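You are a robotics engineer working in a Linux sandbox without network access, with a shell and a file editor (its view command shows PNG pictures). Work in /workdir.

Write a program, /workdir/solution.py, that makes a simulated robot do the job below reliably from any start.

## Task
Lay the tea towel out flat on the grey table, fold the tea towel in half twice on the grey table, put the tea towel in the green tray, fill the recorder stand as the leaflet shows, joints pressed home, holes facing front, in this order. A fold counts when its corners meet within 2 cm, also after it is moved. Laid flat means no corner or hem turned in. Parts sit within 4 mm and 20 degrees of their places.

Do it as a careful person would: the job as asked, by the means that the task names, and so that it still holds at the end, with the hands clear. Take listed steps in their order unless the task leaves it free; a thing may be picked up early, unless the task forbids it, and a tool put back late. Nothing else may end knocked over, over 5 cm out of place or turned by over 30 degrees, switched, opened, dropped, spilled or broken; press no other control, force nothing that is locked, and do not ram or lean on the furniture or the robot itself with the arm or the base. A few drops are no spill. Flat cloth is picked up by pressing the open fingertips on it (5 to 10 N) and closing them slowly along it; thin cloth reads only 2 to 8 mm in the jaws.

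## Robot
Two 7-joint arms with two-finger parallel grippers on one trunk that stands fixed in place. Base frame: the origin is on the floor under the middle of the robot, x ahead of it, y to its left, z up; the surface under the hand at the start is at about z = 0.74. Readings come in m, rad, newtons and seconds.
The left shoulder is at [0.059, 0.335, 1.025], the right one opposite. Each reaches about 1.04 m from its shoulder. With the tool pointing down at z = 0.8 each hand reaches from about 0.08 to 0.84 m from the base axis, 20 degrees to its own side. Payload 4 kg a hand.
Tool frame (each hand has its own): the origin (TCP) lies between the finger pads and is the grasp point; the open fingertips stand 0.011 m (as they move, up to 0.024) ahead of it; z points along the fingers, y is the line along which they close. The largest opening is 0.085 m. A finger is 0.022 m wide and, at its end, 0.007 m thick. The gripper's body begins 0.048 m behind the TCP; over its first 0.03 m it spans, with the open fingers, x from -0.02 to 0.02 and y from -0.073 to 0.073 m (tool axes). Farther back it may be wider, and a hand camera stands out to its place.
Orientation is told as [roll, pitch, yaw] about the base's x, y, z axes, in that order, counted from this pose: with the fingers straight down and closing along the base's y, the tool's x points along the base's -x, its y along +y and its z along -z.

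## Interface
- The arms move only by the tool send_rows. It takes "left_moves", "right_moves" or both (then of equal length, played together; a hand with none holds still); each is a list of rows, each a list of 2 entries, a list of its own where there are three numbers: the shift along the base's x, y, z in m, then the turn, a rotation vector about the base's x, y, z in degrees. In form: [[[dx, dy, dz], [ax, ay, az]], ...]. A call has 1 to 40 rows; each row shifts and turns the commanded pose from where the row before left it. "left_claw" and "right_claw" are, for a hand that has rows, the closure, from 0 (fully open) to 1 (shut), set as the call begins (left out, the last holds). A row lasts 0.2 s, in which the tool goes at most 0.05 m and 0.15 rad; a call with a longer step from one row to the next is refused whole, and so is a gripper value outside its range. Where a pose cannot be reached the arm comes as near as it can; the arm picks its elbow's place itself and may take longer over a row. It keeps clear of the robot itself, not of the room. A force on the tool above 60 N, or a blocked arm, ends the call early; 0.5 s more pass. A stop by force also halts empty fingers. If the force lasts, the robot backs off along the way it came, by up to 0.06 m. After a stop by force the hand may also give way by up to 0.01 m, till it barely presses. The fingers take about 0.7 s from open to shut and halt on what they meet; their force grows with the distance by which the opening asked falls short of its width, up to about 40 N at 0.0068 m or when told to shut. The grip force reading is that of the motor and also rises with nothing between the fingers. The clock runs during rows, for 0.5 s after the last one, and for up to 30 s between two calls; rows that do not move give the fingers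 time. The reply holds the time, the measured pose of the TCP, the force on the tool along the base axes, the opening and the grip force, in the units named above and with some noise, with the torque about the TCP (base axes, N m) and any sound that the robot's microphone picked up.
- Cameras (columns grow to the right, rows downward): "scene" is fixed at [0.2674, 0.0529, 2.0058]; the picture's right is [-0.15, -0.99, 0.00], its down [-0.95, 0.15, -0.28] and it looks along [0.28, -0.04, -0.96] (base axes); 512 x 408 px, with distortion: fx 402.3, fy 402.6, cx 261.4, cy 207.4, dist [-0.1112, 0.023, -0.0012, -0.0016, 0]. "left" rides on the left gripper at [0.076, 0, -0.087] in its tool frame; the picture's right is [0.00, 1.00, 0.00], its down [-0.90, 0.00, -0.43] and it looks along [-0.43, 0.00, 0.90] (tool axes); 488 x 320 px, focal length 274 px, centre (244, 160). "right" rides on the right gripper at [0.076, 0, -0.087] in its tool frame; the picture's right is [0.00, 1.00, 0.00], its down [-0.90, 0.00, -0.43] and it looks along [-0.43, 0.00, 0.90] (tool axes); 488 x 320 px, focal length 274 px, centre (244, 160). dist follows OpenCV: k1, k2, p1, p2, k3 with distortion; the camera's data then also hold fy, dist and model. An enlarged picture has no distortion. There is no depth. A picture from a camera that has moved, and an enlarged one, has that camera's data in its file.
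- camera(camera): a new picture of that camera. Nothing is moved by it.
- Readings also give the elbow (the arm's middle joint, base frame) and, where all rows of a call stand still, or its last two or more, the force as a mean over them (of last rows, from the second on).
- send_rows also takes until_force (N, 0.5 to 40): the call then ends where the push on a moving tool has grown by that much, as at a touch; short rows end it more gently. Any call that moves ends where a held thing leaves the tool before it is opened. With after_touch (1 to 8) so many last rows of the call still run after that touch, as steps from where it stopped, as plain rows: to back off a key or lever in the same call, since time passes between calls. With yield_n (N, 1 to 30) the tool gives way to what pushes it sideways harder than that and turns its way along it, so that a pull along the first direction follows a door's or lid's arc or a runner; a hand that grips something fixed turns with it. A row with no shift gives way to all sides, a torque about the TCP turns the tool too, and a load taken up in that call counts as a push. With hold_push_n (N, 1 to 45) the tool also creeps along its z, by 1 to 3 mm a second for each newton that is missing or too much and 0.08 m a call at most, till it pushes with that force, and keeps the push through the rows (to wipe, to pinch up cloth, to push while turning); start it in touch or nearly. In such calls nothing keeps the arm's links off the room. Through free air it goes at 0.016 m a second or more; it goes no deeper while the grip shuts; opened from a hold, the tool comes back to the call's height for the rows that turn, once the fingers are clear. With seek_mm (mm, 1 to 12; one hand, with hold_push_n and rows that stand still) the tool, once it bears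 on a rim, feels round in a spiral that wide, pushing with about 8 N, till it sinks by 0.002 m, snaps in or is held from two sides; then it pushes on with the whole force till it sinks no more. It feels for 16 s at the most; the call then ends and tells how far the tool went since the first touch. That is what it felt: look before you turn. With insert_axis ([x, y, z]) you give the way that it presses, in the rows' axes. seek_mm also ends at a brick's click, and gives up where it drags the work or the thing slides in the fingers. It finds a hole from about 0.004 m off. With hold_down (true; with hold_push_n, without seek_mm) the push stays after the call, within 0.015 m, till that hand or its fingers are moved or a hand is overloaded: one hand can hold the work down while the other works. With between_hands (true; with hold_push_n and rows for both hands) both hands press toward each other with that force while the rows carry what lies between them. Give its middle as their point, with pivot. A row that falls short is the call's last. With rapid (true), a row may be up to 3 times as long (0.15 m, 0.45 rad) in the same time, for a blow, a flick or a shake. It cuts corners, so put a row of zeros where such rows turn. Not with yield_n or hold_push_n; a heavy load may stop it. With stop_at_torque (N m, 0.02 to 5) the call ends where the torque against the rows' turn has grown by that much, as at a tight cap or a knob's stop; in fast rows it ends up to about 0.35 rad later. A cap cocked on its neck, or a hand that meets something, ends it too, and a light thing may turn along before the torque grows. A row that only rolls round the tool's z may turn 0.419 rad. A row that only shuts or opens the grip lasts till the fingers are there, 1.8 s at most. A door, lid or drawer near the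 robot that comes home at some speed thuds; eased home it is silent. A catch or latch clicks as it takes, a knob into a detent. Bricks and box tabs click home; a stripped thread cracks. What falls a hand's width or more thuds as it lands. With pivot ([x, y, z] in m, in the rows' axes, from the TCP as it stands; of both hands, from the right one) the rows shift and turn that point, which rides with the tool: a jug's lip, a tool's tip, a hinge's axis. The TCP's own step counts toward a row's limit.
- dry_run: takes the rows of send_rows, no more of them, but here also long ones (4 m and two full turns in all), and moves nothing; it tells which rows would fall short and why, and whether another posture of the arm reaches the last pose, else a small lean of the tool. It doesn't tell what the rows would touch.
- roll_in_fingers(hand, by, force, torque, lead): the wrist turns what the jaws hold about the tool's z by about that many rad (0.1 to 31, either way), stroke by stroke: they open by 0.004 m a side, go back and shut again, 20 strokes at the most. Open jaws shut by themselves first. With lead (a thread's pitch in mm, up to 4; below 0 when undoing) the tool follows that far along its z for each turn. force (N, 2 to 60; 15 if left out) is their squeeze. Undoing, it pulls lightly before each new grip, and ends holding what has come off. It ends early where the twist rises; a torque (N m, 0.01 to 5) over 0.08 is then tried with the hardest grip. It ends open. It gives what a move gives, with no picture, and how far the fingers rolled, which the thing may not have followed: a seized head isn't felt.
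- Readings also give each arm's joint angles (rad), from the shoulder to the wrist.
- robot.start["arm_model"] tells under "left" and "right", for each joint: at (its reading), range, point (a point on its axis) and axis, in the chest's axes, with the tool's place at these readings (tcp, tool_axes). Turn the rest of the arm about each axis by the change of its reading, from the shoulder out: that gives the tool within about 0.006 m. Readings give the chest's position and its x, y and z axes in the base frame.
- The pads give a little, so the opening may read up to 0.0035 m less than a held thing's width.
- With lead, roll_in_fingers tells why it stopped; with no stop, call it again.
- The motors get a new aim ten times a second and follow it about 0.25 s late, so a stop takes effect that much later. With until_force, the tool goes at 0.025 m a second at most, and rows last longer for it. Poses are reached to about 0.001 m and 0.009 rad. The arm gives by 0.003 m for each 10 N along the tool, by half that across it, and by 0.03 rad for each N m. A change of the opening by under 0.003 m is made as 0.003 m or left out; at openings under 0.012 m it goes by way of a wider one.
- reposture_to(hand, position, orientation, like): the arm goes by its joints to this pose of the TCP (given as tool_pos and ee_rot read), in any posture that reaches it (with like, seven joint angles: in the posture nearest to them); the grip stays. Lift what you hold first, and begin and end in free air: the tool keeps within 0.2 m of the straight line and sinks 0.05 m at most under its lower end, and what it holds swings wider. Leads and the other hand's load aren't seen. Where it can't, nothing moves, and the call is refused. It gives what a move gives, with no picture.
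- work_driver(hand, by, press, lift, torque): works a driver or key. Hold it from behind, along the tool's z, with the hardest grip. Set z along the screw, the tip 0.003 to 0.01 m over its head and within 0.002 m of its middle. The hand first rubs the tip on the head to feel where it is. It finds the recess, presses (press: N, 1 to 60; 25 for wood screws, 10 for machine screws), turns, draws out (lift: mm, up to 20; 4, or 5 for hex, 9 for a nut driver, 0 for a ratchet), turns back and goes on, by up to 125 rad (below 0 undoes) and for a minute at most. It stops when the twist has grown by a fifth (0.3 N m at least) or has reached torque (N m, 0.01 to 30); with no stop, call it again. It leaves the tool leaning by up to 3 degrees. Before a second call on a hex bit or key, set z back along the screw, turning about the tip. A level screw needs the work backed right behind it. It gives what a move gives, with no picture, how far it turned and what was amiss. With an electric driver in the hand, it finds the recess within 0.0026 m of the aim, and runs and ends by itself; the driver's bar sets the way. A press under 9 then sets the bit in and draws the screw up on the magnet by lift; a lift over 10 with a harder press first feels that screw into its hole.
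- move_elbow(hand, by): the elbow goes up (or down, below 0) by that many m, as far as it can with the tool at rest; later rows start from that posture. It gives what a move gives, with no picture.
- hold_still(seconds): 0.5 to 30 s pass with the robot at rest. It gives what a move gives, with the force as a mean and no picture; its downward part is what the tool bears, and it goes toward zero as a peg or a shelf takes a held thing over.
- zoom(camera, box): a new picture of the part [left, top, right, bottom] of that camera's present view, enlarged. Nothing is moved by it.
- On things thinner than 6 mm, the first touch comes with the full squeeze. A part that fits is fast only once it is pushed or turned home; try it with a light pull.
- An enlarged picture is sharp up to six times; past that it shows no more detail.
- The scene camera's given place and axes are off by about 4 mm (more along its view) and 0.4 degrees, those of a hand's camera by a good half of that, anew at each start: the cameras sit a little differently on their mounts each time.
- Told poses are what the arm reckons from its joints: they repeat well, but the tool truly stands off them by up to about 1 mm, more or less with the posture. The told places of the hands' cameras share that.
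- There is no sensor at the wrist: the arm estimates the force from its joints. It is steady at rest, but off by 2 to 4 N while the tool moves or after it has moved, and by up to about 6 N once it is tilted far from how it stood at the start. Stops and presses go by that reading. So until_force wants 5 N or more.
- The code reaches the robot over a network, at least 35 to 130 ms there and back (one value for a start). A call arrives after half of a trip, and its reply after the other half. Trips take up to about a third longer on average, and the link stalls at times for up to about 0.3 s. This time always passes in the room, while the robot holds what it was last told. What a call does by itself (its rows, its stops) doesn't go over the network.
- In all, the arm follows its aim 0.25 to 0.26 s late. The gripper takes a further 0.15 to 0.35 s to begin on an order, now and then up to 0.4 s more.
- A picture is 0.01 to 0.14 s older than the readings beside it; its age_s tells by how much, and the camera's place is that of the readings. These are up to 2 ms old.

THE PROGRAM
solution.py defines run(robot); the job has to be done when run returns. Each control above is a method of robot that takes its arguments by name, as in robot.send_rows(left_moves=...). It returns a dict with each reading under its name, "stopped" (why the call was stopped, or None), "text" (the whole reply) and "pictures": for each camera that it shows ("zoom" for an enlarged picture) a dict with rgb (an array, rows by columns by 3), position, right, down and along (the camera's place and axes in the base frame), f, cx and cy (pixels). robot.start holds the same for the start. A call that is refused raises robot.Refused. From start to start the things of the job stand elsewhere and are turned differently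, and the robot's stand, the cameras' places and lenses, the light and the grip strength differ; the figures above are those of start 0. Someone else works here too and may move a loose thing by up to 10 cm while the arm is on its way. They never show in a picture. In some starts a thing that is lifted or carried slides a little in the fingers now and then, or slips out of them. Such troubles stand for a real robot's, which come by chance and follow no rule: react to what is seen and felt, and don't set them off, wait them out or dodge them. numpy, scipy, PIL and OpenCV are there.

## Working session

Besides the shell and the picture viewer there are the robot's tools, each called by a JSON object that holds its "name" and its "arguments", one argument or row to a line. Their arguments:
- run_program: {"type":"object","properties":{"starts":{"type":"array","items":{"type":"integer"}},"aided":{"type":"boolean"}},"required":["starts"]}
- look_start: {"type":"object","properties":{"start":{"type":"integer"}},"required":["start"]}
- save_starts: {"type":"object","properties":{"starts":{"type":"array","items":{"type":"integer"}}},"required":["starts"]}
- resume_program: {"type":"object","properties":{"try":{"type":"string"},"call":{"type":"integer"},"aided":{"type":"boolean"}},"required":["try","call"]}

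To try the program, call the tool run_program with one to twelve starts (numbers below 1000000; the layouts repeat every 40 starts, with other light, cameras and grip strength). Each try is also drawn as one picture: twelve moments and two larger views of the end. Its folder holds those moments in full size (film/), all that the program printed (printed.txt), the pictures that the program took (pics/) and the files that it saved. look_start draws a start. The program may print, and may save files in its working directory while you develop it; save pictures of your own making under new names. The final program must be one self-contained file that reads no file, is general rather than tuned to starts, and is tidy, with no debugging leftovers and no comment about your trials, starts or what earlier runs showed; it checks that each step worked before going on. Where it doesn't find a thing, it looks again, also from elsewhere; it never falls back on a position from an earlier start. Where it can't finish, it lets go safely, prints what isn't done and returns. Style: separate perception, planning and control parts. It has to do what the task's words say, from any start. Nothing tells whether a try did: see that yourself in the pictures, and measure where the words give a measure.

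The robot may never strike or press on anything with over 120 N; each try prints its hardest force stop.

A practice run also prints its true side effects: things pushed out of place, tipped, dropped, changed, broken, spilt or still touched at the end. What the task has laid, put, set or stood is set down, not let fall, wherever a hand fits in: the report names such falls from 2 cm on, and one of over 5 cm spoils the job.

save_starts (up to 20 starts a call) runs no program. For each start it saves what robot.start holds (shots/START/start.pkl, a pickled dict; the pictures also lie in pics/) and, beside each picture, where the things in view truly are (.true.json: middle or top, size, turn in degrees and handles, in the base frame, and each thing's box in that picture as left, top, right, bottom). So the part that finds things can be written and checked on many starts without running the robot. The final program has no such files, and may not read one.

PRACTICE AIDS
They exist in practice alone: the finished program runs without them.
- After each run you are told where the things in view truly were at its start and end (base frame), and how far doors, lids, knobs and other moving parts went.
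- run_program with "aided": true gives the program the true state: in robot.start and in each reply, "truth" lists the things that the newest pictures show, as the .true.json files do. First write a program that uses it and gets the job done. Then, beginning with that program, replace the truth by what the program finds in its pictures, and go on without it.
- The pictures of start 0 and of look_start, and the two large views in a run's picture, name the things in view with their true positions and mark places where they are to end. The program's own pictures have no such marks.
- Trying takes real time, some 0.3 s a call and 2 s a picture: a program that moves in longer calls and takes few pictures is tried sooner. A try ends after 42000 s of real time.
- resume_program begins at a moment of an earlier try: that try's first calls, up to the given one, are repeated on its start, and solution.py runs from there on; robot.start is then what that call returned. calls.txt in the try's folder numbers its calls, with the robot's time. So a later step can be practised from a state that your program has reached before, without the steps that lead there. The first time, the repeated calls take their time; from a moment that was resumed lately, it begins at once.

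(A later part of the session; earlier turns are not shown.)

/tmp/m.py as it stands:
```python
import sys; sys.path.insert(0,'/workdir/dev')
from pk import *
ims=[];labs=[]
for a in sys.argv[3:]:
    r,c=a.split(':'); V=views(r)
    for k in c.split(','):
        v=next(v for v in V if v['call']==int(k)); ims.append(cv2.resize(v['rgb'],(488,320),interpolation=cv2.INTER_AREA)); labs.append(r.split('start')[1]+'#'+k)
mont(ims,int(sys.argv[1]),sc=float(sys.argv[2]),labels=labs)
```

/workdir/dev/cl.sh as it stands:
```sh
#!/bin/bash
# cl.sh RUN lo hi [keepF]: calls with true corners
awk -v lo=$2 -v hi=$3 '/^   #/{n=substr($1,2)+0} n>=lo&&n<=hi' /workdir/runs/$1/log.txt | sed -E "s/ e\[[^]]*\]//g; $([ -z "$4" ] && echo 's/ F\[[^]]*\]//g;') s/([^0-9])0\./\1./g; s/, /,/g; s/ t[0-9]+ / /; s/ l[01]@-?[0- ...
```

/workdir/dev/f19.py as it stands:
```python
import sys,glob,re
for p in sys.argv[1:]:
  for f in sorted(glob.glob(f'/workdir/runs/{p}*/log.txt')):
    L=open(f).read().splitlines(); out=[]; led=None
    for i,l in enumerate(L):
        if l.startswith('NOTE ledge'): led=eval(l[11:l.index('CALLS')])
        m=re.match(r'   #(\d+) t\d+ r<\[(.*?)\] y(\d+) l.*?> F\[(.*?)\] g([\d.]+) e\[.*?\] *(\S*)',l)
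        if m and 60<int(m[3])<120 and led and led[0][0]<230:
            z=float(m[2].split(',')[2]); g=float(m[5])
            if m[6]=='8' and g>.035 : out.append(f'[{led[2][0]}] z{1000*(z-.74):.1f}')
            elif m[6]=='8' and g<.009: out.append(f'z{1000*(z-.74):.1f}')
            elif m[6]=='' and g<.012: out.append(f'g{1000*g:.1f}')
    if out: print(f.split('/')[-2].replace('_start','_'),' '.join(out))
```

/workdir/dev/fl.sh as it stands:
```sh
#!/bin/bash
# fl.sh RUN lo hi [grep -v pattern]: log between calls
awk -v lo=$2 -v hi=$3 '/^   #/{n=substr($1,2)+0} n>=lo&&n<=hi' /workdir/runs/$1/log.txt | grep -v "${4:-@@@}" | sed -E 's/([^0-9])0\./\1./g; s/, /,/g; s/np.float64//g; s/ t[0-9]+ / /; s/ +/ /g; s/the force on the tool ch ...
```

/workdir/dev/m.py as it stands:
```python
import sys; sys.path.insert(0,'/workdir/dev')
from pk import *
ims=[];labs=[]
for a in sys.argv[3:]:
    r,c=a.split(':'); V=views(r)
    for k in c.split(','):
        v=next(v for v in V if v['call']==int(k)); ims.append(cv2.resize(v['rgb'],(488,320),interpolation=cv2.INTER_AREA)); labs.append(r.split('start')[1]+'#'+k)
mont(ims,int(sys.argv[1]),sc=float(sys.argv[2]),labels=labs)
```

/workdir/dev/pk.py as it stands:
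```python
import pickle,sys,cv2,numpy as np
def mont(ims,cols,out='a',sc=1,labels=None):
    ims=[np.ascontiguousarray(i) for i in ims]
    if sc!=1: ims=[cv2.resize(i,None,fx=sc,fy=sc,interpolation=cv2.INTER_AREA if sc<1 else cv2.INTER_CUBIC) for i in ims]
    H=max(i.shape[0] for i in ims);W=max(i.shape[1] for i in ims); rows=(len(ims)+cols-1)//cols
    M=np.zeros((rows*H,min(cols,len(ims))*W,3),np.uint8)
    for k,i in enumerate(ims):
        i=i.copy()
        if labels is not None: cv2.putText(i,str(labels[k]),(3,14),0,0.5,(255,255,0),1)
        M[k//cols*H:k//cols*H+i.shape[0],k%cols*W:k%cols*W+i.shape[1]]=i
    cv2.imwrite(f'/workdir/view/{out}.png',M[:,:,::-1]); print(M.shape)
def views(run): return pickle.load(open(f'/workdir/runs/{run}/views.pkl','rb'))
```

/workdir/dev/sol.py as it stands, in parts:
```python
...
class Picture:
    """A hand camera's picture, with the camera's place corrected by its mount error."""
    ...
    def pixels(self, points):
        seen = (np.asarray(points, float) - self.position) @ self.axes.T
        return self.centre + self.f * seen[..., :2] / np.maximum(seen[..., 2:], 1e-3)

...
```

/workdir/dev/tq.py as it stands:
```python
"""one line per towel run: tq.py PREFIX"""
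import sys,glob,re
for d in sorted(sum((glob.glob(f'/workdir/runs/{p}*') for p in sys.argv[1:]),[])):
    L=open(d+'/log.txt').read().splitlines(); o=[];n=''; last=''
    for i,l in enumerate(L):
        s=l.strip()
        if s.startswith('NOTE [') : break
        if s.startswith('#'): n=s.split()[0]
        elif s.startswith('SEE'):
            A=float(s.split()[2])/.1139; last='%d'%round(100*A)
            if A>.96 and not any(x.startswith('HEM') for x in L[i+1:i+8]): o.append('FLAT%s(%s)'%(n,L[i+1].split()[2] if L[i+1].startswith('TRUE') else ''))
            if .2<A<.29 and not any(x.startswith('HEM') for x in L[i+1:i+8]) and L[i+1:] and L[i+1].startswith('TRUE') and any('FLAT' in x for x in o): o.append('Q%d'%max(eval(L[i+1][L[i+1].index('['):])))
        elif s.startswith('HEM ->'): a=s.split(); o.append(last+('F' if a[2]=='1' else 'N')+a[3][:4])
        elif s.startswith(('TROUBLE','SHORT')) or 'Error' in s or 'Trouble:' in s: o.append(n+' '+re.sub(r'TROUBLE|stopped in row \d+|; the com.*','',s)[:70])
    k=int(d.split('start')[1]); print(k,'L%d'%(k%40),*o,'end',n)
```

```bash
cd /workdir; python dev/tq.py 100; python dev/f19.py 100; grep -c TROUBLE runs/100*/log.txt | tr '\n' ' '
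```

```text
160 L0 31Fshif 37Fpull 41Fmiss 41Fpull 42Nshif 43Npull 44Nlaid 43Nleft 50Fshif 45Fshif 49Fpull 52Flaid 78Fdraw 100Ndraw FLAT#253(0.99) 100FiroL FLAT#260(0.99) Q14 Q15 Q19 Q17 Q18 end #397
162 L2 27Fshif 27Fpull 31Flaid 54Fdraw 55Npull 57Npull 61Npull 61Npull 61Fshif 53Fpull 56Flaid 52Fdraw 61Flaid 81Fdraw 84Ndraw 91Nlaid 96Ndraw 99Fdraw FLAT#313(1.0) Q10 Q12 Q15 #428  the crease could not be taken end #447
173 L13 27Fshif 36Fpull 39Flaid 68Fdraw 86Ndraw 94Nlaid FLAT#142(0.99) 99FiroL FLAT#149(0.99) 99NiroR FLAT#160(0.99) FLAT#170(1.0) Q14 Q14 Q13 Q14 end #304
174 L14 31Fstra 36Flaid 82Fdraw FLAT#88(0.99) FLAT#97(1.0) Q10 Q12 Q14 Q14 Q15 end #238
177 L17 23Fshif 25Fpull 32Flaid 57Fdraw 87Ndraw 92Nlaid 97Nleft 91Nrigh 94Fdraw FLAT#180(0.95) 96FiroL 96NiroL FLAT#194(0.95) 96NiroR FLAT#206(0.95) 96NiroL 97Ftowe 99Flaid 83Fdraw FLAT#265(0.98) FLAT#277(0.98) Q8 Q16 Q15 Q11 Q10 end #421
179 L19 30Fstra 36Flaid 89Fdraw 102Ndraw FLAT#111(0.98) 103FiroL FLAT#120(0.98) 103FiroL 103Nlaid 104Ndraw 104Fdraw FLAT#189(0.99) 104FiroL FLAT#198(0.99) 104FiroL 104Flaid 102Fdraw 101Ndraw 102Nlaid 103Ndraw 104Fdraw FLAT#316(1.0) 104FiroL FLAT#325(1.0) 104FiroL 104Flaid 106Fdraw 104Ndraw FLAT#391(0.98) 104FiroL FLAT#398(0.98) 104FiroL 104Nlaid 105Ndraw 105Fdraw FLAT#460(1.0) 104FiroL FLAT#467(1.0) 105FiroL FLAT#474(1.0) #474  the towel does not lie flat end #491
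182 L22 27Fstra 32Flaid 94Fdraw FLAT#88(0.99) 100NiroR FLAT#97(0.99) FLAT#107(1.0) Q9 Q11 Q13 Q13 end #235
189 L29 31Fstra 33Flaid 80Fdraw 91Ndraw FLAT#101(0.98) FLAT#111(1.0) Q21 Q29 Q25 Q25 end #239
190 L30 26Fshif 30Fpull 44Fstra 45Flaid 69Fdraw FLAT#109(0.99) FLAT#119(1.0) Q11 Q14 Q14 #225  carrying  (right hand): the held thing left the tool Q19 Q17 end #259
196 L36 29Fstra 41Flaid FLAT#76(0.98) 101NiroR FLAT#85(0.98) 101FiroR FLAT#94(0.98) FLAT#103(0.97) Q13 Q23 Q9 Q11 end #233
197 L37 27Fshif 25Fpull 47Flaid 55Fdraw 72Nleft 92Ndraw 96Nlaid 98Ndraw 99Fdraw FLAT#175(0.99) 99FiroL FLAT#184(0.99) Q12 Q12 Q13 Q11 end #332
199 L39 25Fstra 27Flaid 63Fdraw 77Nleft 78Nrigh 78Ftowe 84Flaid 87Fdraw FLAT#164(1.0) 101NiroL FLAT#171(1.0) FLAT#180(1.0) Q6 Q12 Q13 Q14 end #319
100_160 g8.5
100_162 g0.6 g0.6 g0.0
100_173 g1.7
100_174 g4.1
100_177 g2.4
100_182 g2.4
100_189 g2.2
100_190 g2.4
100_196 g3.2
100_197 g5.3
100_199 g0.0 g2.0
runs/100_start160/log.txt:1 runs/100_start162/log.txt:2 runs/100_start173/log.txt:1 runs/100_start174/log.txt:3 runs/100_start177/log.txt:0 runs/100_start179/log.txt:3 runs/100_start182/log.txt:12 runs/100_start189/log.txt:0 runs/100_start190/log.txt:1 runs/100_start196/log.txt:0 runs/100_start197/log.txt:2 runs/100_start199/log.txt:0 
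```

```bash
cd /workdir && grep "NOTE ledge" runs/100_start162/log.txt; W=150 dev/fl.sh 100_start162 403 434 "      C"; dev/cl.sh 100_start162 428 436; python - <<'E'
import sys; sys.path.insert(0,'/workdir/dev')
from pk import *
print([v['call'] for v in views('100_start162') if 385<v['call']<440]); print([v['call'] for v in views('100_start179') if v['call']<500])
E
```

```text
NOTE ledge [[270, 3], [-27, -6], [-25, -196], [272, -192]] CALLS 339
NOTE ledge [[274, 6], [-22, -1], [-21, -191], [275, -188]] CALLS 346
NOTE ledge [[180, -14], [-17, -6], [-31, -149], [166, -141]] CALLS 387
NOTE ledge [[173, -10], [-24, -3], [-37, -146], [161, -138]] CALLS 394
 #403 l<[.3226,.1962,.7705] y177 l45@-93> F[1.7,-2.0,-.6] g.0099 e[.35,.46,1.3] 
 #404 l<[.3219,.1993,.7666] y177 l45@-93> F[.8,-1.5,1.1] g.0048 e[.35,.47,1.29] 
 #406 r<[.3074,.0016,.8316] y87 l0@-93> F[1.8,-1.2,1.7] g.0355 e[.14,-.11,1.38] 
 #407 r<[.308,.0809,.7718] y87 l0@103> F[.2,1.1,.3] g.0355 e[.15,-.05,1.32] 
 #408 r<[.3094,.0817,.7651] y87 l1@62> F[-.2,.4,7.3] g.0358 e[.15,-.04,1.32] 8.3 
 #409 r<[.3159,.0821,.7656] y87 l1@49> F[-1.4,-.2,9.4] g.0253 e[.15,-.04,1.32] 8.3 
 #410 r<[.3212,.0819,.7659] y87 l0@49> F[-1.7,.2,7.8] g.0102 e[.16,-.04,1.32] 8.3 
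 #411 r<[.3254,.082,.7662] y87 l1@100> F[-4.2,.2,9.5] g.0013 e[.16,-.04,1.32] 8.3 
 #412 r<[.3262,.0797,.7732] y87 l1@98> F[-.5,.4,-.3] g.0006 e[.16,-.05,1.32] 
 #414 r<[.3103,.0812,.7715] y87 l1@-48> F[.3,.3,1.5] g.0406 e[.15,-.04,1.32] 
 #415 r<[.3111,.0816,.7643] y87 l1@-15> F[-.3,-1.0,7.6] g.0413 e[.15,-.04,1.32] 12.5 
 #416 r<[.3164,.0816,.7653] y87 l1@-25> F[-.6,-.1,7.1] g.0304 e[.15,-.04,1.32] 12.5 
 #417 r<[.3215,.0819,.766] y87 l0@30> F[.0,.2,9.2] g.0211 e[.16,-.04,1.32] 12.5 
 #418 r<[.326,.0827,.7664] y87 l0@73> F[-1.3,.6,11.9] g.0102 e[.16,-.04,1.31] 12.5 
 #419 r<[.3309,.0825,.7664] y87 l0@150> F[-2.1,2.0,12.8] g.0013 e[.16,-.04,1.31] 12.5 
 #420 r<[.3314,.0804,.7722] y87 l0@-59> F[1.0,1.9,.6] g.0006 e[.16,-.04,1.32] 
 #422 r<[.3132,.081,.7717] y87 l0@-93> F[.1,.4,1.5] g.0461 e[.15,-.04,1.32] 
 #423 r<[.3146,.0817,.7636] y87 l0@-3> F[.7,-.7,9.3] g.0464 e[.15,-.04,1.32] 17.5 
 #424 r<[.3206,.0821,.7645] y87 l1@15> F[1.9,.6,10.8] g.0352 e[.16,-.04,1.31] 17.5 
 #425 r<[.3265,.082,.765] y87 l0@-3> F[2.0,.8,11.4] g.0224 e[.16,-.04,1.31] 17.5 
 #426 r<[.328,.0834,.7664] y87 l1@87> F[-5.5,-.7,20.1] g.0099 e[.16,-.04,1.31] 17.5 
 #427 r<[.3344,.0838,.7663] y87 l1@96> F[-4.2,1.6,16.4] g.0006 e[.17,-.04,1.31] 17.5 
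 #428 r<[.3357,.0793,.769] y87 l0@177> F[.5,1.5,-1.9] g.0 e[.17,-.04,1.31] 
TROUBLE the crease could not be taken
 #430 l<[.3216,.1994,.7667] y177 l45@-93> F[.2,-1.3,.5] g.04 e[.35,.47,1.3] r<[.3359,.0793,.7692] y87 l0@177> F[.7,1.3,-1.9] g.04 e[.17,-.04,1.31] 
 #431 l<[.324,.2421,.8084] y177 l45@-93> F[1.0,-1.3,-2.0] g.0397 e[.31,.46,1.34] r<[.3359,.0792,.8296] y87 l0@132> F[-.4,.7,-.8] g.04 e[.15,-.07,1.34]
 #432 l<[.3239,.3297,.8089] y177 l45@-93> F[1.8,-1.8,-1.0] g.0397 e[.29,.5,1.34] 
 #433 r<[.4135,-.3325,1.0996] y172 l0@37> F[1.0,1.1,-1.5] g.04 e[.1,-.34,1.44] 
 elbow right -.246 .0 .033 dev .0003 1.4
 #428 r<[.3357,.0793,.769] y87> g.0  C [[316,199,25],[304,196,22],[303,205,33],[317,196,21],.773]
 #430 l<[.3216,.1994,.7667] y177 l45@-93> g.04 r<[.3359,.0793,.7692] y87> g.04  C [[314,207,16],[304,202,12],[302,212,20],[316,204,13],.769]
 #431 l<[.324,.2421,.8084] y177 l45@-93> g.0397 r<[.3359,.0792,.8296] y87> g.04  C [[316,211,-7],[308,203,-7],[305,214,-7],[316,207,-9],.769]
 #432 l<[.3239,.3297,.8089] y177 l45@-93> g.0397  C [[316,211,-7],[308,203,-7],[305,214,-7],[316,207,-9],.769]
 #433 r<[.4135,-.3325,1.0996] y172> g.04  C [[316,211,-7],[308,203,-7],[305,214,-7],[316,207,-9],.769]
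 #435 r<[.4207,-.3706,1.0993] y180> g.04  C [[316,211,-7],[308,203,-7],[305,214,-7],[316,207,-9],.769]
 #436 l<[.6275,.12,1.1092] y180 l26@-1> g.0851  C [[316,211,-7],[308,203,-7],[305,214,-7],[316,207,-9],.769]
[387, 394, 397, 399, 405, 413, 421, 429, 437]
[12, 13, 18, 19, 21, 22, 24, 25, 29, 37, 39, 41, 53, 55, 69, 81, 83, 85, 97, 99, 101, 110, 112, 119, 121, 128, 130, 132, 146, 158, 160, 162, 171, 173, 188, 190, 197, 199, 206, 208, 210, 224, 236, 241, 243, 250, 252, 254, 263, 265, 279, 291, 293, 295, 304, 306, 315, 317, 326, 333, 335, 349, 361, 366, 368, 377, 379, 381, 390, 392, 399, 406, 408, 422, 437, 439, 441, 450, 452, 461, 468, 475, 478, 486, 493, 495, 497]
```

```bash
cd /workdir && cat src/30_towel.py; grep "^SEE\|^TRUE" runs/100_start179/log.txt | cut -c1-120 | sed -n '7,24p;47,54p'
```

```text
TOWEL_SIZE = np.array([0.39, 0.292])
HALF_SIZE = TOWEL_SIZE * [0.5, 1]
QUARTER_SIZE = TOWEL_SIZE[::-1] / 2
STRIPES = 7
OUTER_STRIPES = (0.024, 0.033)
STRIPE_WIDTH = 0.011
CLOTH_Z = TABLE_Z + 0.002


@dataclass(eq=False)
class Corner:
    """A tip of the towel's outline; `sharp` tells how like a flat corner it is, and is None for a place on a straight hem."""
    tip: np.ndarray
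    inward: float
    sharp: float = None
    height: float = 0.0


@dataclass(eq=False)
class Sheet:
    """Four straight sides fitted to the towel's outline; `fault` is how far the outline strays from them."""
    corners: np.ndarray
    fault: float

    @property
    def middles(self):
        """The middles of the far, left, near and right side."""
        return (self.corners + np.roll(self.corners, 1, 0)) / 2

    @property
    def frame(self):
        """The middle, with its y axis through the middles of the left and right side."""
        _, left, _, right = self.middles
        return Frame((left + right) / 2, bearing(left - right) - 90)

    @property
    def size(self):
        far, left, near, right = self.middles
        return np.array([length(far - near), length(left - right)])

    @property
    def sides(self):
        return np.linalg.norm(self.corners - np.roll(self.corners, 1, 0), axis=1)

    def unbent(self, depth):
        """The sheet with its near side, which droops, where it would be if it were level."""
        far, near = self.corners[[0, 3]], self.corners[[1, 2]]
        return replace(self, corners=np.array([far[0], *(far + depth * unit(near - far)), far[1]]))

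    def measures(self, size, less, more):
        """Whether it is a clean oblong whose sides fall short of a size, or exceed it, by no more than given."""
        over = np.sort(self.sides) - np.sort(np.tile(size, 2))
        return -less < over.min() and over.max() < more and self.fault < 0.8 * less


class Towel:
    """The towel as a picture from above shows it; a second picture gives the heights of its tips."""

    def __init__(self, pictures, frame, aside=None, z=CLOTH_Z, step=0.001):
        self.above, self.aside = pictures[0], aside
        self.grid = Grid(frame, (0.7, 0.7), step)
        self.yellow = mosaic(pictures, self.grid, 'yellow', z)
        cloth = cv2.morphologyEx((self.yellow > 0.5).astype(np.uint8), cv2.MORPH_OPEN, self.grid.disc(0.003))
        joined = cv2.morphologyEx(cloth, cv2.MORPH_CLOSE, self.grid.disc(0.024))
        labels, count = ndimage.label(joined)
        sizes = ndimage.sum(joined, labels, range(count + 1))
        self.mask = ndimage.binary_fill_holes((labels == np.argmax(sizes)) & (joined > 0))
        self.area = self.mask.sum() * step ** 2
        self.openness = self.area / TOWEL_SIZE.prod()
        if self.area > 0.005:
            self.yellow *= cv2.dilate(self.mask.astype(np.uint8), self.grid.disc(0.007))
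            line = max(cv2.findContours(self.mask.astype(np.uint8), cv2.RETR_EXTERNAL, cv2.CHAIN_APPROX_NONE)[0], key=len)
            self.outline = self.grid.world(line[:, 0, ::-1])
            self.centre = self.grid.world(ndimage.center_of_mass(self.mask))

    def sheet(self):
        frame = self.grid.frame
        frame = Frame(self.centre, frame.angle + wrap(cv2.minAreaRect(self.outline.astype(np.float32))[2] - frame.angle, 45))
        points, lines = frame.local(self.outline), []
        scaled = points / np.abs(points).max(0)
        for angle in range(0, 360, 90):
            out, along = heading(angle), heading(angle + 90)
            side = points[scaled @ out > 1.1 * np.abs(scaled @ along)]
            slope, offset = np.polyfit(side @ along, side @ out, 1) if len(side) > 5 else (0, 0)
            lines.append([*(out - slope * along), -offset])
        crossings = np.cross(lines, np.roll(lines, -1, 0))
        corners = frame.world(crossings[:, :2] / crossings[:, 2:])
        rim = np.concatenate([np.linspace(a, b, 200) for a, b in zip(corners, np.roll(corners, 1, 0))])
        apart = np.linalg.norm(rim[:, None] - self.outline, axis=2)
        return Sheet(corners, float(max(apart.min(0).max(), apart.min(1).max())))

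    def bluntness(self):
        """How far the cloth falls short of each corner of its sheet."""
        return np.linalg.norm(self.sheet().corners[:, None] - self.outline, axis=2).min(1)

    def skew(self):
        """How much longer the diagonal from the far left tip is than the other; its tips curl up, and so seem farther out."""
        tips = self.outline[np.argmax(self.sheet().frame.local(self.outline) @ [[1, -1, -1, 1], [1, 1, -1, -1]], 0)]
        return length(tips[0] - tips[2]) - length(tips[1] - tips[3]) - 0.004

    def is_open(self):
        return self.openness > 0.94 and self.sheet().measures(TOWEL_SIZE, 0.04, 0.02)

    def is_flat(self):
        return self.openness > 0.96 and self.sheet().measures(TOWEL_SIZE, 0.012, 0.012)

    def lies_like(self, other):
        """Whether its outline is much the same as that of an earlier view."""
        apart = np.linalg.norm(self.outline[::4, None] - other.outline[::4], axis=2)
        return max(apart.min(0).max(), apart.min(1).max()) < 0.022

    def corner_match(self, frame, turn, stripe):
        """How like a flat corner the cloth looks, with its first stripe that far from the side; 1 at best.

        The frame points inward from the tip; `turn` is 1 where a short hem ends, going anticlockwise, and -1 where it begins.
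        """
        steps = np.arange(-0.011, 0.044, 0.002)
        along, across = np.meshgrid(steps, steps, indexing='ij')
        inside = (along > 0) & (across > 0)
        off_stripe = np.abs(across - stripe) - STRIPE_WIDTH / 2
        yellow = self.grid.read(self.yellow, Frame(frame.origin, frame.angle - 45 * turn).world(np.stack([along, turn * across], -1)))
        near_tip = along + across < 0.024
        faults = [1 - yellow[inside & (off_stripe > 0.001)].mean(), 1 - yellow[inside & near_tip].mean(),
                  yellow[inside & (off_stripe < -0.001)].mean(), yellow[across < 0].mean(), yellow[along < 0].mean()]
        return 1 - float(np.dot(faults, [1, 0.5, 0.5, 1, 1]))

    def raised(self, place):
        """The point on the line of sight through a place at which both pictures show the same cloth."""
        if self.aside is None:
            return at_height(place, CLOTH_Z)
        patch = at_height(Grid(Frame(place, 0), (0.024, 0.024), 0.001).points, CLOTH_Z)
        first, pixels = self.above.sample(self.above.like('yellow'), patch)[0], self.above.pixels(patch)

        def misfit(z):
            second, seen = self.aside.sample(self.aside.like('yellow'), self.above.on_plane(pixels, z))
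            return np.abs(first - second).mean() if seen.all() else 1.0

        return self.above.on_plane(self.above.pixels(at_height(place, CLOTH_Z)), min(np.arange(0, 0.05, 0.002) + TABLE_Z, key=misfit))

    def corner(self, tip, inward, turn):
        fits = []
        for stripe, more in itertools.product(OUTER_STRIPES, (-12, 12)):
            frame = polished(Frame(tip, inward + more), lambda f: self.corner_match(f, turn, stripe), 0.003, 6)[0]
            fits.append((frame if length(frame.origin - tip) < 0.012 else Frame(tip, inward), turn, stripe))
        fit = max(fits, key=lambda fit: self.corner_match(*fit))
        point, inward = self.raised(fit[0].world([0.005, 0])), fit[0].angle
        return Corner(point[:2] - 0.005 * heading(inward), inward, self.corner_match(*fit), point[2] - TABLE_Z)

    def tips(self):
        """The outline's pointed places, as their number in it and their inward direction."""
        line, span = self.outline, int(0.014 / self.grid.step)
        back, ahead = unit(np.roll(line, span, 0) - line), unit(np.roll(line, -span, 0) - line)
        bend = np.degrees(np.arctan2(ahead[:, 0] * back[:, 1] - ahead[:, 1] * back[:, 0], -(back * ahead).sum(1)))
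        bend = ndimage.gaussian_filter1d(bend, 2, mode='wrap')
        peaks = np.flatnonzero((bend == ndimage.maximum_filter1d(bend, 2 * span, mode='wrap')) & (bend > 30))
        return [(i, bearing(ahead[i] - back[i]) + 90) for i in peaks]

    def stripe_ends(self):
        """1 at each place of the outline where a stripe runs out, and below 0 where one runs along it."""
        along = unit(np.roll(self.outline, -6, 0) - np.roll(self.outline, 6, 0))
        white = self.grid.read(self.yellow, self.outline + 0.004 * along[:, ::-1] * [-1, 1]) < 0.5
        marks = np.zeros(len(white))
        for run, in ndimage.find_objects(ndimage.label(white)[0]):
            size = (run.stop - run.start) * self.grid.step
            marks[(run.start + run.stop) // 2] = float(size > 0.003) if size < 0.022 else -size / 0.04
        return marks

    def corners(self):
        """Each tip taken as either end of a short hem, by its number in the outline and that end."""
        return {(i, turn): self.corner(self.outline[i], inward, turn) for i, inward in self.tips() for turn in (-1, 1)}

    def hems(self):
        """Pairs of tips, anticlockwise, with how like the ends of a short hem they are and whether all of it shows."""
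        corners, marks, pairs = self.corners(), self.stripe_ends(), []
        for i, j in itertools.permutations({i for i, _ in corners}, 2):
            first, last = corners[i, -1], corners[j, 1]
            between = np.arange(i, i + (j - i) % len(marks)) % len(marks)
            way, chord = cv2.arcLength(self.outline[between][::5].astype(np.float32), False), length(first.tip - last.tip)
            if 0.105 < chord < 0.32:
                stripes = marks[between].sum()
                merit = first.sharp + last.sharp - 0.2 * abs(stripes - STRIPES) - 10 * max(0, way - 0.31, 0.15 - chord)
                whole = way > 0.25 and merit > (0.65 if stripes > STRIPES - 0.5 and way < 0.307 else 1.28)
                pairs.append((first, last, merit, whole))
        return pairs

    def along_hem(self, corner, turn):
        """A place on the short hem that leads from a corner, well before the outline bends away from it."""
        start = np.argmin(np.linalg.norm(self.outline - corner.tip, axis=1))
        points = self.outline[(start - turn * np.arange(8, 300, 8)) % len(self.outline)]
        chords = np.linalg.norm(points[1:] - points[0], axis=1)
        straight = np.cumsum(np.linalg.norm(np.diff(points, axis=0), axis=1)) < chords + 0.008
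        i = min(np.argmax(chords > np.clip(chords[straight].max() - 0.05, 0.16, 0.22)) + 1, len(points) - 2)
        return Corner(points[i], bearing(points[i + 1] - points[i - 4]) - 90 * turn)
SEE area 0.1161 sides [0.2925, 0.3994, 0.2989, 0.3842] fault 0.0192 skew -0.0312
TRUE open 0.97 top 0.752 03 12 01 23 02 13 [371, 379, 292, 265, 489, 444]
SEE area 0.1168 sides [0.2903, 0.401, 0.3003, 0.3879] fault 0.0182 skew -0.0288
TRUE open 0.98 top 0.752 03 12 01 23 02 13 [372, 381, 296, 267, 491, 448]
SEE area 0.1173 sides [0.2942, 0.4, 0.2979, 0.3902] fault 0.0173 skew -0.0288
TRUE open 0.98 top 0.756 03 12 01 23 02 13 [376, 384, 293, 274, 491, 457]
SEE area 0.1172 sides [0.2948, 0.3989, 0.298, 0.3899] fault 0.0166 skew -0.0272
TRUE open 0.98 top 0.756 03 12 01 23 02 13 [378, 385, 294, 277, 492, 460]
SEE area 0.1182 sides [0.2967, 0.4, 0.2986, 0.3916] fault 0.0184 skew -0.0213
TRUE open 0.99 top 0.75 03 12 01 23 02 13 [374, 387, 294, 271, 491, 456]
SEE area 0.1185 sides [0.2984, 0.3996, 0.2967, 0.3948] fault 0.018 skew -0.0246
TRUE open 1.0 top 0.75 03 12 01 23 02 13 [374, 391, 292, 272, 492, 458]
SEE area 0.1179 sides [0.2967, 0.3988, 0.2997, 0.3892] fault 0.0158 skew -0.0172
TRUE open 0.99 top 0.749 03 12 01 23 02 13 [379, 387, 293, 273, 490, 463]
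SEE area 0.1183 sides [0.2969, 0.4, 0.3, 0.3897] fault 0.0152 skew -0.0154
TRUE open 0.99 top 0.749 03 12 01 23 02 13 [379, 387, 293, 274, 490, 463]
SEE area 0.1183 sides [0.2971, 0.4001, 0.2998, 0.3896] fault 0.0156 skew -0.0165
TRUE open 0.99 top 0.749 03 12 01 23 02 13 [379, 387, 293, 274, 490, 463]
SEE area 0.1189 sides [0.2988, 0.4029, 0.3002, 0.388] fault 0.0158 skew -0.0262
TRUE open 0.98 top 0.749 03 12 01 23 02 13 [380, 388, 293, 278, 494, 462]
SEE area 0.119 sides [0.2993, 0.4028, 0.3, 0.3884] fault 0.0159 skew -0.0249
TRUE open 0.98 top 0.749 03 12 01 23 02 13 [380, 388, 293, 278, 494, 462]
SEE area 0.1193 sides [0.297, 0.3999, 0.2996, 0.3973] fault 0.0169 skew -0.0236
TRUE open 1.0 top 0.75 03 12 01 23 02 13 [376, 394, 293, 275, 494, 462]
SEE area 0.1191 sides [0.2991, 0.4002, 0.2967, 0.3969] fault 0.0175 skew -0.0234
TRUE open 1.0 top 0.75 03 12 01 23 02 13 [377, 395, 291, 276, 495, 462]
```

```bash
cd /workdir && python dev/m.py 3 1 100_start179:110,128,475 100_start162:394,413,429; python - <<'E'
import sys; sys.path.insert(0,'/workdir/dev')
from pk import *
import sol
ims=[];labs=[]
for r,cs in (('100_start179',(81,110,119,128,188,475)),('099_start108',(243,250,374,388))):
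  V=views(r)
  for k in cs:
    v=next((v for v in V if v['call']>=k)); P=sol.Picture(v,v['mount'],v['grey']); c=np.array(v['truth']['tea towel']['own_corners'][3])
    u=P.pixels(c[None])[0].round().astype(int); im=np.pad(v['rgb'],((40,40),(40,40),(0,0)))[u[1]+16:u[1]+64,u[0]+16:u[0]+64]
    im=cv2.resize(im,(240,240),interpolation=cv2.INTER_CUBIC); cv2.circle(im,(120,120),2,(255,0,0),-1); ims.append(im); labs.append(f'{v["call"]} z{1000*c[2]-740:.0f}')
import shutil; shutil.copy('/workdir/view/a.png','/workdir/view/b.png')
mont(ims,5,sc=1,labels=labs); print(v['rgb'].shape)
E
```

```text
(640, 1464, 3)
(480, 1200, 3)
(320, 488, 3)
```

View /workdir/view/b.png

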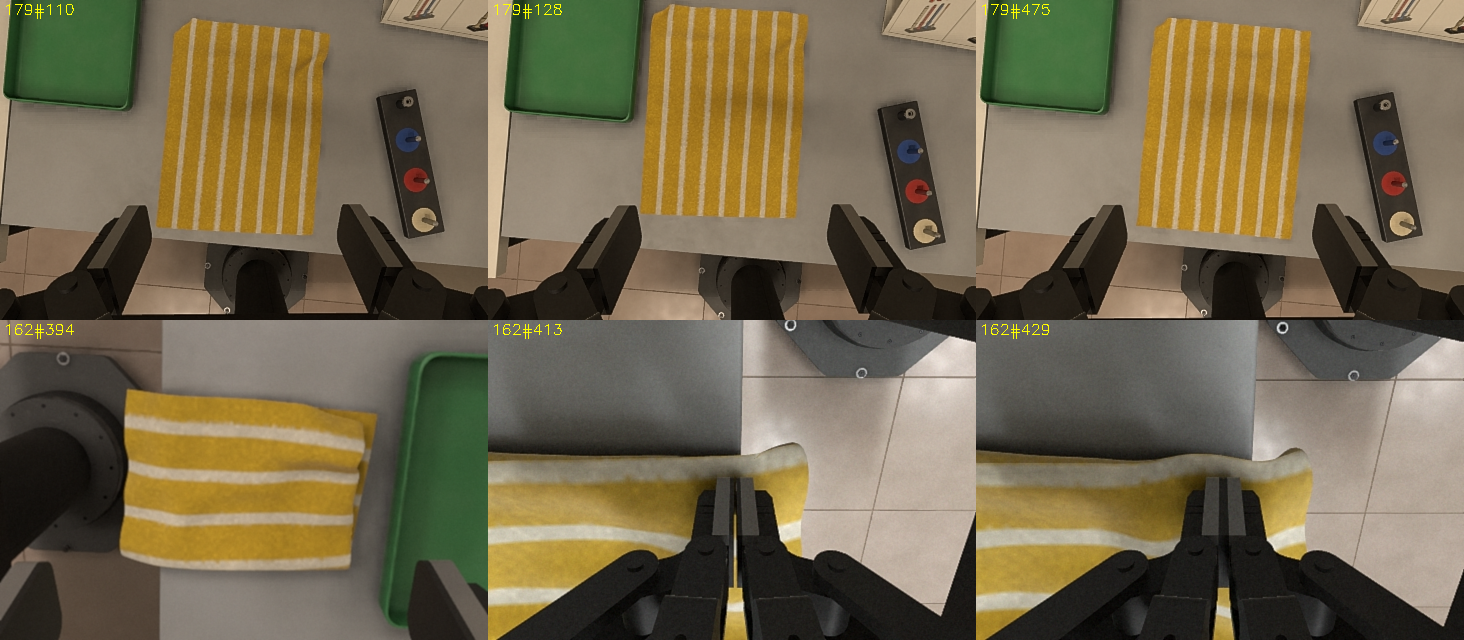

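View /workdir/view/a.png

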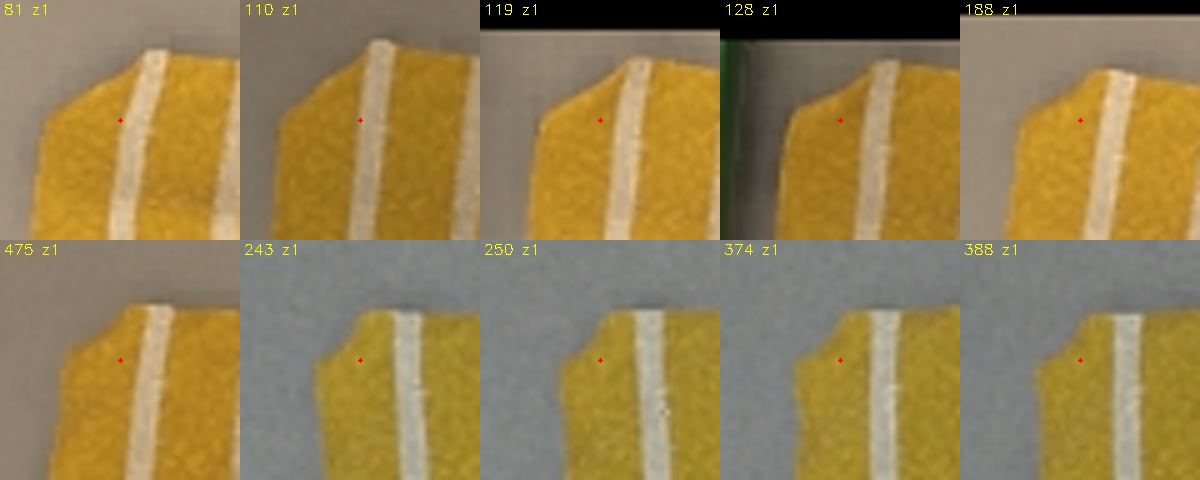

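```bash
cd /workdir && sed -n 1,256p src/60_cloth.py
```

```text
FINGERTIP = 0.022
TOUCH_Z = TABLE_Z + 0.029
PINCH_OPENING = 0.052
CORNER_INSET = 0.045
HEM_INSET = 0.035
CREASE_INSET = {'left': 0.022, 'right': 0.013}
CREASE_OPENING = 0.044
RIDGE = 0.014
SCOOP_OPENING = 0.072
SCOOP_LEAN = 45
NIP_OPENING = 0.036
DRAG_OPENING = 0.066
TIP_INSET = 0.018
HEM_MARGIN = 0.028
OFF_EDGE = 0.022
ELBOW_ROOM = 0.25
TOUCHING = TOUCH_Z - TABLE_Z - FINGERTIP


@dataclass(eq=False)
class Stack:
    """The folded towel: how far it may jut out over the table's edge, and how deep its corners are gripped there."""
    size: np.ndarray
    layers: int
    overhang: float
    depth: float


HALF, QUARTER = Stack(HALF_SIZE, 2, 0.022, 0.019), Stack(QUARTER_SIZE, 4, 0.025, 0.025)


def towel_lane(scene):
    """The frame, on the table's front edge, of a strip beside the stand and the leaflet that takes the open towel."""
    table = scene.table
    things = ((scene.stand, STAND_SIZE), (scene.leaflet, LEAFLET_SIZE + 0.02), (scene.board, BOARD_SIZE + 0.08))
    free_from = max(table.local(frame.corners(size))[:, 1].max() for frame, size in things)
    spare = table.local(tray_berth(table).origin)[1] - TRAY_SIZE[1] / 2 - TOWEL_SIZE[1] - free_from
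    for margin in np.minimum((0.07, 0.055, 0.04), spare / 2):
        lane = Frame(table.world([-TABLE_SIZE[0] / 2, free_from + margin + TOWEL_SIZE[1] / 2]), table.angle)
        if length(lane.world(TOWEL_SIZE * [1, -0.42]) - SHOULDER['right'][:2]) < 0.77:
            break
    return lane


def tray_berth(table):
    """Where the tray waits, at the table's left end, while the towel needs the room."""
    x, y = (TABLE_SIZE - TRAY_SIZE - [0.07, 0.03]) / 2
    return Frame(table.world([np.clip(0.73 - table.world([0, y])[0], -x, x), y]), table.angle)


def tray_slide(frames):
    """Poses of the left hand on the tray's left rim, all with one lean, for the tray in each of the frames."""
    for lean in sorted(range(-30, 45, 2), key=abs):
        poses = [Pose(at_height(frame.world([0, TRAY_SIZE[1] / 2 - 0.0015]), TRAY_RIM_Z + 0.007), frame.angle + 180,
                      lean * heading(frame.angle)) for frame in frames]
        if all(in_reach('left', pose) and in_reach('left', pose.backed(0.05)) for pose in poses):
            return poses
    raise Trouble('the tray is out of reach')


def arm_balls(hand, pose, opening):
    """Balls that fill the forearm and the hand, save the fingertips."""
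    balls = hand_balls(opening)
    return np.concatenate([placed(balls[balls[:, 2] < -0.01], pose), forearm_balls(hand, pose)])


def room_for(hand, pose, opening, obstacles):
    """The clearance of the arm in the pose and on the way down to it."""
    balls = arm_balls(hand, pose, opening)
    return clearance(np.concatenate([balls, balls - 0.07 * np.r_[pose.axes[:, 2], 0]]), obstacles)


def room_between(leg, opening):
    left, right = (arm_balls(hand, leg[hand], opening) for hand in HANDS)
    return float((np.linalg.norm(left[:, None, :3] - right[:, :3], axis=2) - left[:, 3:] - right[:, 3]).min())


def beside(left, right):
    """The left hand's pose, moved aside as far as the right arm needs to come and go."""
    return left.shifted([0, max(0, ELBOW_ROOM - (left.p[1] - right.p[1]))])


def pinch_pose(hand, place, yaw, obstacles=(), near_lean=0):
    """A pose with both fingertips on the table, either side of the place; None if there is none."""
    for more in sorted(range(-44, 45, 2), key=abs):
        pose = Pose(at_height(place, TOUCH_Z), yaw, (near_lean + more) * heading(yaw))
        if in_reach(hand, pose) and room_for(hand, pose, PINCH_OPENING, obstacles) > 0.008:
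            return pose
    return None


def tip_pose(hand, point, yaw, obstacles=(), ways=(0,), near_lean=0):
    """A pose with the shut fingertips at the point, leaned no more than need be; None if there is none."""
    outward = bearing(np.asarray(point) - SHOULDER[hand])
    for lean, way in itertools.product(sorted(range(-50, 71, 2), key=abs), ways):
        pose = Pose(point, yaw, lean * heading(outward + way) + near_lean * heading(yaw)).backed(FINGERTIP)
        if in_reach(hand, pose) and (not obstacles or room_for(hand, pose, 0, obstacles) > 0.01):
            return pose
    return None


def hem_line(lane):
    """How far along the lane a hem may lie for the hands to stand nearly upright on its corners."""
    return next((x for x in np.arange(0.38, 0.28, -0.01) if length(lane.world([x, -0.12]) - SHOULDER['right'][:2]) < 0.73), 0.28)


@dataclass(eq=False)
class Grip:
    """A pinch at the towel's edge: the pose, the way into the cloth, and that way, the yaw and the lean in the lane."""
    pose: Pose
    inward: float
    laid_inward: float
    laid_yaw: float
    lean: float

    @property
    def place(self):
        """Where the fingertips meet."""
        return self.pose.backed(-FINGERTIP).p[:2] + PINCH_OPENING / 2 * heading(self.inward)


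def edge_grip(hand, corner, laid_inward, laid_yaw, obstacles):
    inset, lean = (HEM_INSET, 20) if corner.sharp is None else (CORNER_INSET, 0)
    pose = pinch_pose(hand, corner.tip + inset * heading(corner.inward), laid_yaw + wrap(corner.inward - laid_inward), obstacles, lean)
    return pose and Grip(pose, corner.inward, laid_inward, laid_yaw, lean)


@dataclass(eq=False)
class Hem:
    """Two tips of the towel, by the hand that takes each; `facing` is 1 for a far hem and -1 for a near one."""
    corners: dict
    facing: int
    merit: float
    whole: bool

    @property
    def span(self):
        return length(self.corners['left'].tip - self.corners['right'].tip)

    @property
    def surer(self):
        """The hand whose tip is more likely a true corner."""
        return max(HANDS, key=lambda hand: self.corners[hand].sharp - 0.1 * SIDE[hand])

    @property
    def frame(self):
        """The middle between the tips, facing away from the robot."""
        left, right = (self.corners[hand].tip for hand in HANDS)
        return Frame((left + right) / 2, wrap(bearing(left - right) - 90))

    def is_pleated(self):
        return self.span < 0.275 and sum(corner.sharp for corner in self.corners.values()) > 1.1

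    def place_on(self, lane):
        """How far along the lane it lies, and how far askew."""
        return lane.local(self.frame.origin)[0], wrap(self.frame.angle - lane.angle)

    def ends_open(self, towel, lane):
        """Whether it is the end of a towel that lies more or less open along the lane."""
        return towel.openness > 0.5 and abs(self.place_on(lane)[1]) < 30

    def lies_ready(self, towel, lane):
        return self.ends_open(towel, lane) and self.place_on(lane)[0] < hem_line(lane) + 0.07

    def diagonal(self, hand):
        """The way into the cloth from a corner of the straight hem, in its frame."""
        return -SIDE[hand] * (90 + 45 * self.facing)

    def home(self, lane):
        """Its frame when the towel lies open on the lane."""
        return Frame(lane.world([HEM_MARGIN + TOWEL_SIZE[0] * (self.facing > 0), 0]), lane.angle)

    def has_room(self, goal):
        """Whether drawing the hem to the goal takes it away from the rest of the towel."""
        if self.whole:
            return self.facing * goal.local(self.frame.origin)[0] < 0.06
        x, y = goal.local(self.corners[self.surer].tip)
        return self.facing * x < 0.04 and SIDE[self.surer] * y + self.facing * x < 0.02

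    def making_room(self, goal, centre, turn):
        """Where the towel's centre has to go, as it is turned, for the hem to have room."""
        point, place = (self.frame.origin, [0, 0]) if self.whole else (self.corners[self.surer].tip, [-0.05 * self.facing, 0])
        return goal.world(place) - Frame(np.zeros(2), turn).world(point - centre)

    def grips(self, towel, obstacles):
        """Pinches along the corners' diagonals, or on the hem short of a corner that is hidden; None if there is no room."""
        grips = {}
        for hand, corner in self.corners.items():
            if self.whole or hand == self.surer:
                grips[hand] = edge_grip(hand, corner, self.diagonal(hand), 180 - 45 * self.facing * SIDE[hand], obstacles)
            else:
                place = towel.along_hem(self.corners[self.surer], -SIDE[hand] * self.facing)
                grips[hand] = edge_grip(hand, place, 90 + 90 * self.facing, 180 + 90 * SIDE[hand], obstacles)
        if None in grips.values():
            return None
        shut = {hand: grip.pose.shifted(PINCH_OPENING / 2 * heading(grip.inward)) for hand, grip in grips.items()}
        return grips if room_between(shut, 0) > 0.003 else None

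    def straightening(self, goal, obstacles):
        """Legs for fingertips that press on the sure corners and draw the hem straight near the goal; None if there are none."""
        goals = (Frame(goal.world([0, aside]), goal.angle) for aside in (0, -0.02, 0.02))
        return next(filter(None, (self.drawing(goal, obstacles) for goal in goals)), None)

    def drawing(self, goal, obstacles):
        start, ways = self.frame, {}
        for hand in HANDS if self.whole else [self.surer]:
            corner, inward = self.corners[hand], self.diagonal(hand)
            inset, turn = TIP_INSET + min(corner.height, 0.02) / 2, np.clip(wrap(start.angle + inward - corner.inward), -50, 50)
            ways[hand] = np.linspace((*start.local(corner.tip + inset * heading(corner.inward)), 180 - turn),
                                     (*([0, SIDE[hand] * TOWEL_SIZE[1] / 2] + inset * heading(inward)), 180), 5)
        legs = []
        for i, (*place, angle) in enumerate(np.linspace((*start.origin, start.angle), (*goal.origin, goal.angle), 5)):
            legs.append({hand: tip_pose(hand, at_height(Frame(np.array(place), angle).world(way[i, :2]), TABLE_Z + TOUCHING),
                                        angle + way[i, 2], obstacles, (0, -30, 30)) for hand, way in ways.items()})
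        return None if any(None in leg.values() or (self.whole and room_between(leg, 0) < 0.03) for leg in legs) else legs

    def stroking(self, hand, obstacles):
        """Legs for an upright fingertip that strokes its end of the hem outward while the other holds it; None if there are none."""
        def pose(own, out):
            place = self.frame.world([-0.013 * self.facing, SIDE[own] * out])
            return tip_pose(own, at_height(place, TABLE_Z + TOUCHING), self.frame.angle + 180 + 90 * SIDE[own], obstacles, (0, -30, 30))

        held = np.clip(self.span / 2 - 0.022, 0.056, 0.08)
        legs = [{OTHER[hand]: pose(OTHER[hand], held), hand: pose(hand, 0.056)}, {hand: pose(hand, TOWEL_SIZE[1] - self.span / 2)}]
        return legs if all(own and length(own.lean) < 13 for leg in legs for own in leg.values()) else None


def short_hems(towel, lane):
    """The likeliest far hem and near hem on the table, by the way they face."""
    hems = []
    for first, last, merit, whole in towel.hems:
        hem = Hem({'left': last, 'right': first}, 1, merit + 2 * whole, whole)
        if abs(wrap(hem.frame.angle - lane.angle - 15)) > 90:
            hem = replace(hem, corners={'left': first, 'right': last}, facing=-1)
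        if lane.local([first.tip, last.tip])[:, 0].max() > 0.008:
            hems.append(replace(hem, merit=hem.merit - (abs(wrap(hem.frame.angle - lane.angle - 25)) > 80)))
    return {hem.facing: hem for hem in sorted(hems, key=lambda hem: hem.merit)}


def any_corner(towel, lane, obstacles):
    """A grip on the most corner-like tip that a hand can pinch and carry, by that hand."""
    corners = sorted(towel.corners().values(), key=lambda corner: -corner.sharp)
    for corner, hand, laid_yaw in itertools.product(corners, HANDS, (90, 270)):
        grips = {hand: edge_grip(hand, corner, 180, laid_yaw, obstacles)}
        if grips[hand] and laying(grips, 1, lane):
            return grips
    raise Trouble('no corner of the towel can be reached')


def ironing(sheet, corner, obstacles, height=0.001, sweep=0.06):
    """Legs for fingertips that go out along a corner's diagonal, just clear of the cloth; None if there are none."""
    hand, tip = HANDS[corner // 2], sheet.corners[corner]
    inward = bearing(unit(sheet.corners[[corner - 1, corner - 3]] - tip).sum(0))
    poses = [tip_pose(hand, at_height(tip + inset * heading(inward), TABLE_Z + TOUCHING), 180 + wrap(inward + 90, 90), obstacles,
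                      (0, -30, 30)) for inset in (sweep, 0.004)]
```

```bash
cd /workdir; for p in 08 09 10; do python dev/tq.py $p 2>/dev/null; done | awk '{n=gsub(/iro/,"iro"); t++; if(n>=4) print $1,$2,n} END{print t}'
```

```text
133 L13 5
108 L28 6
177 L17 4
179 L19 10
86
```

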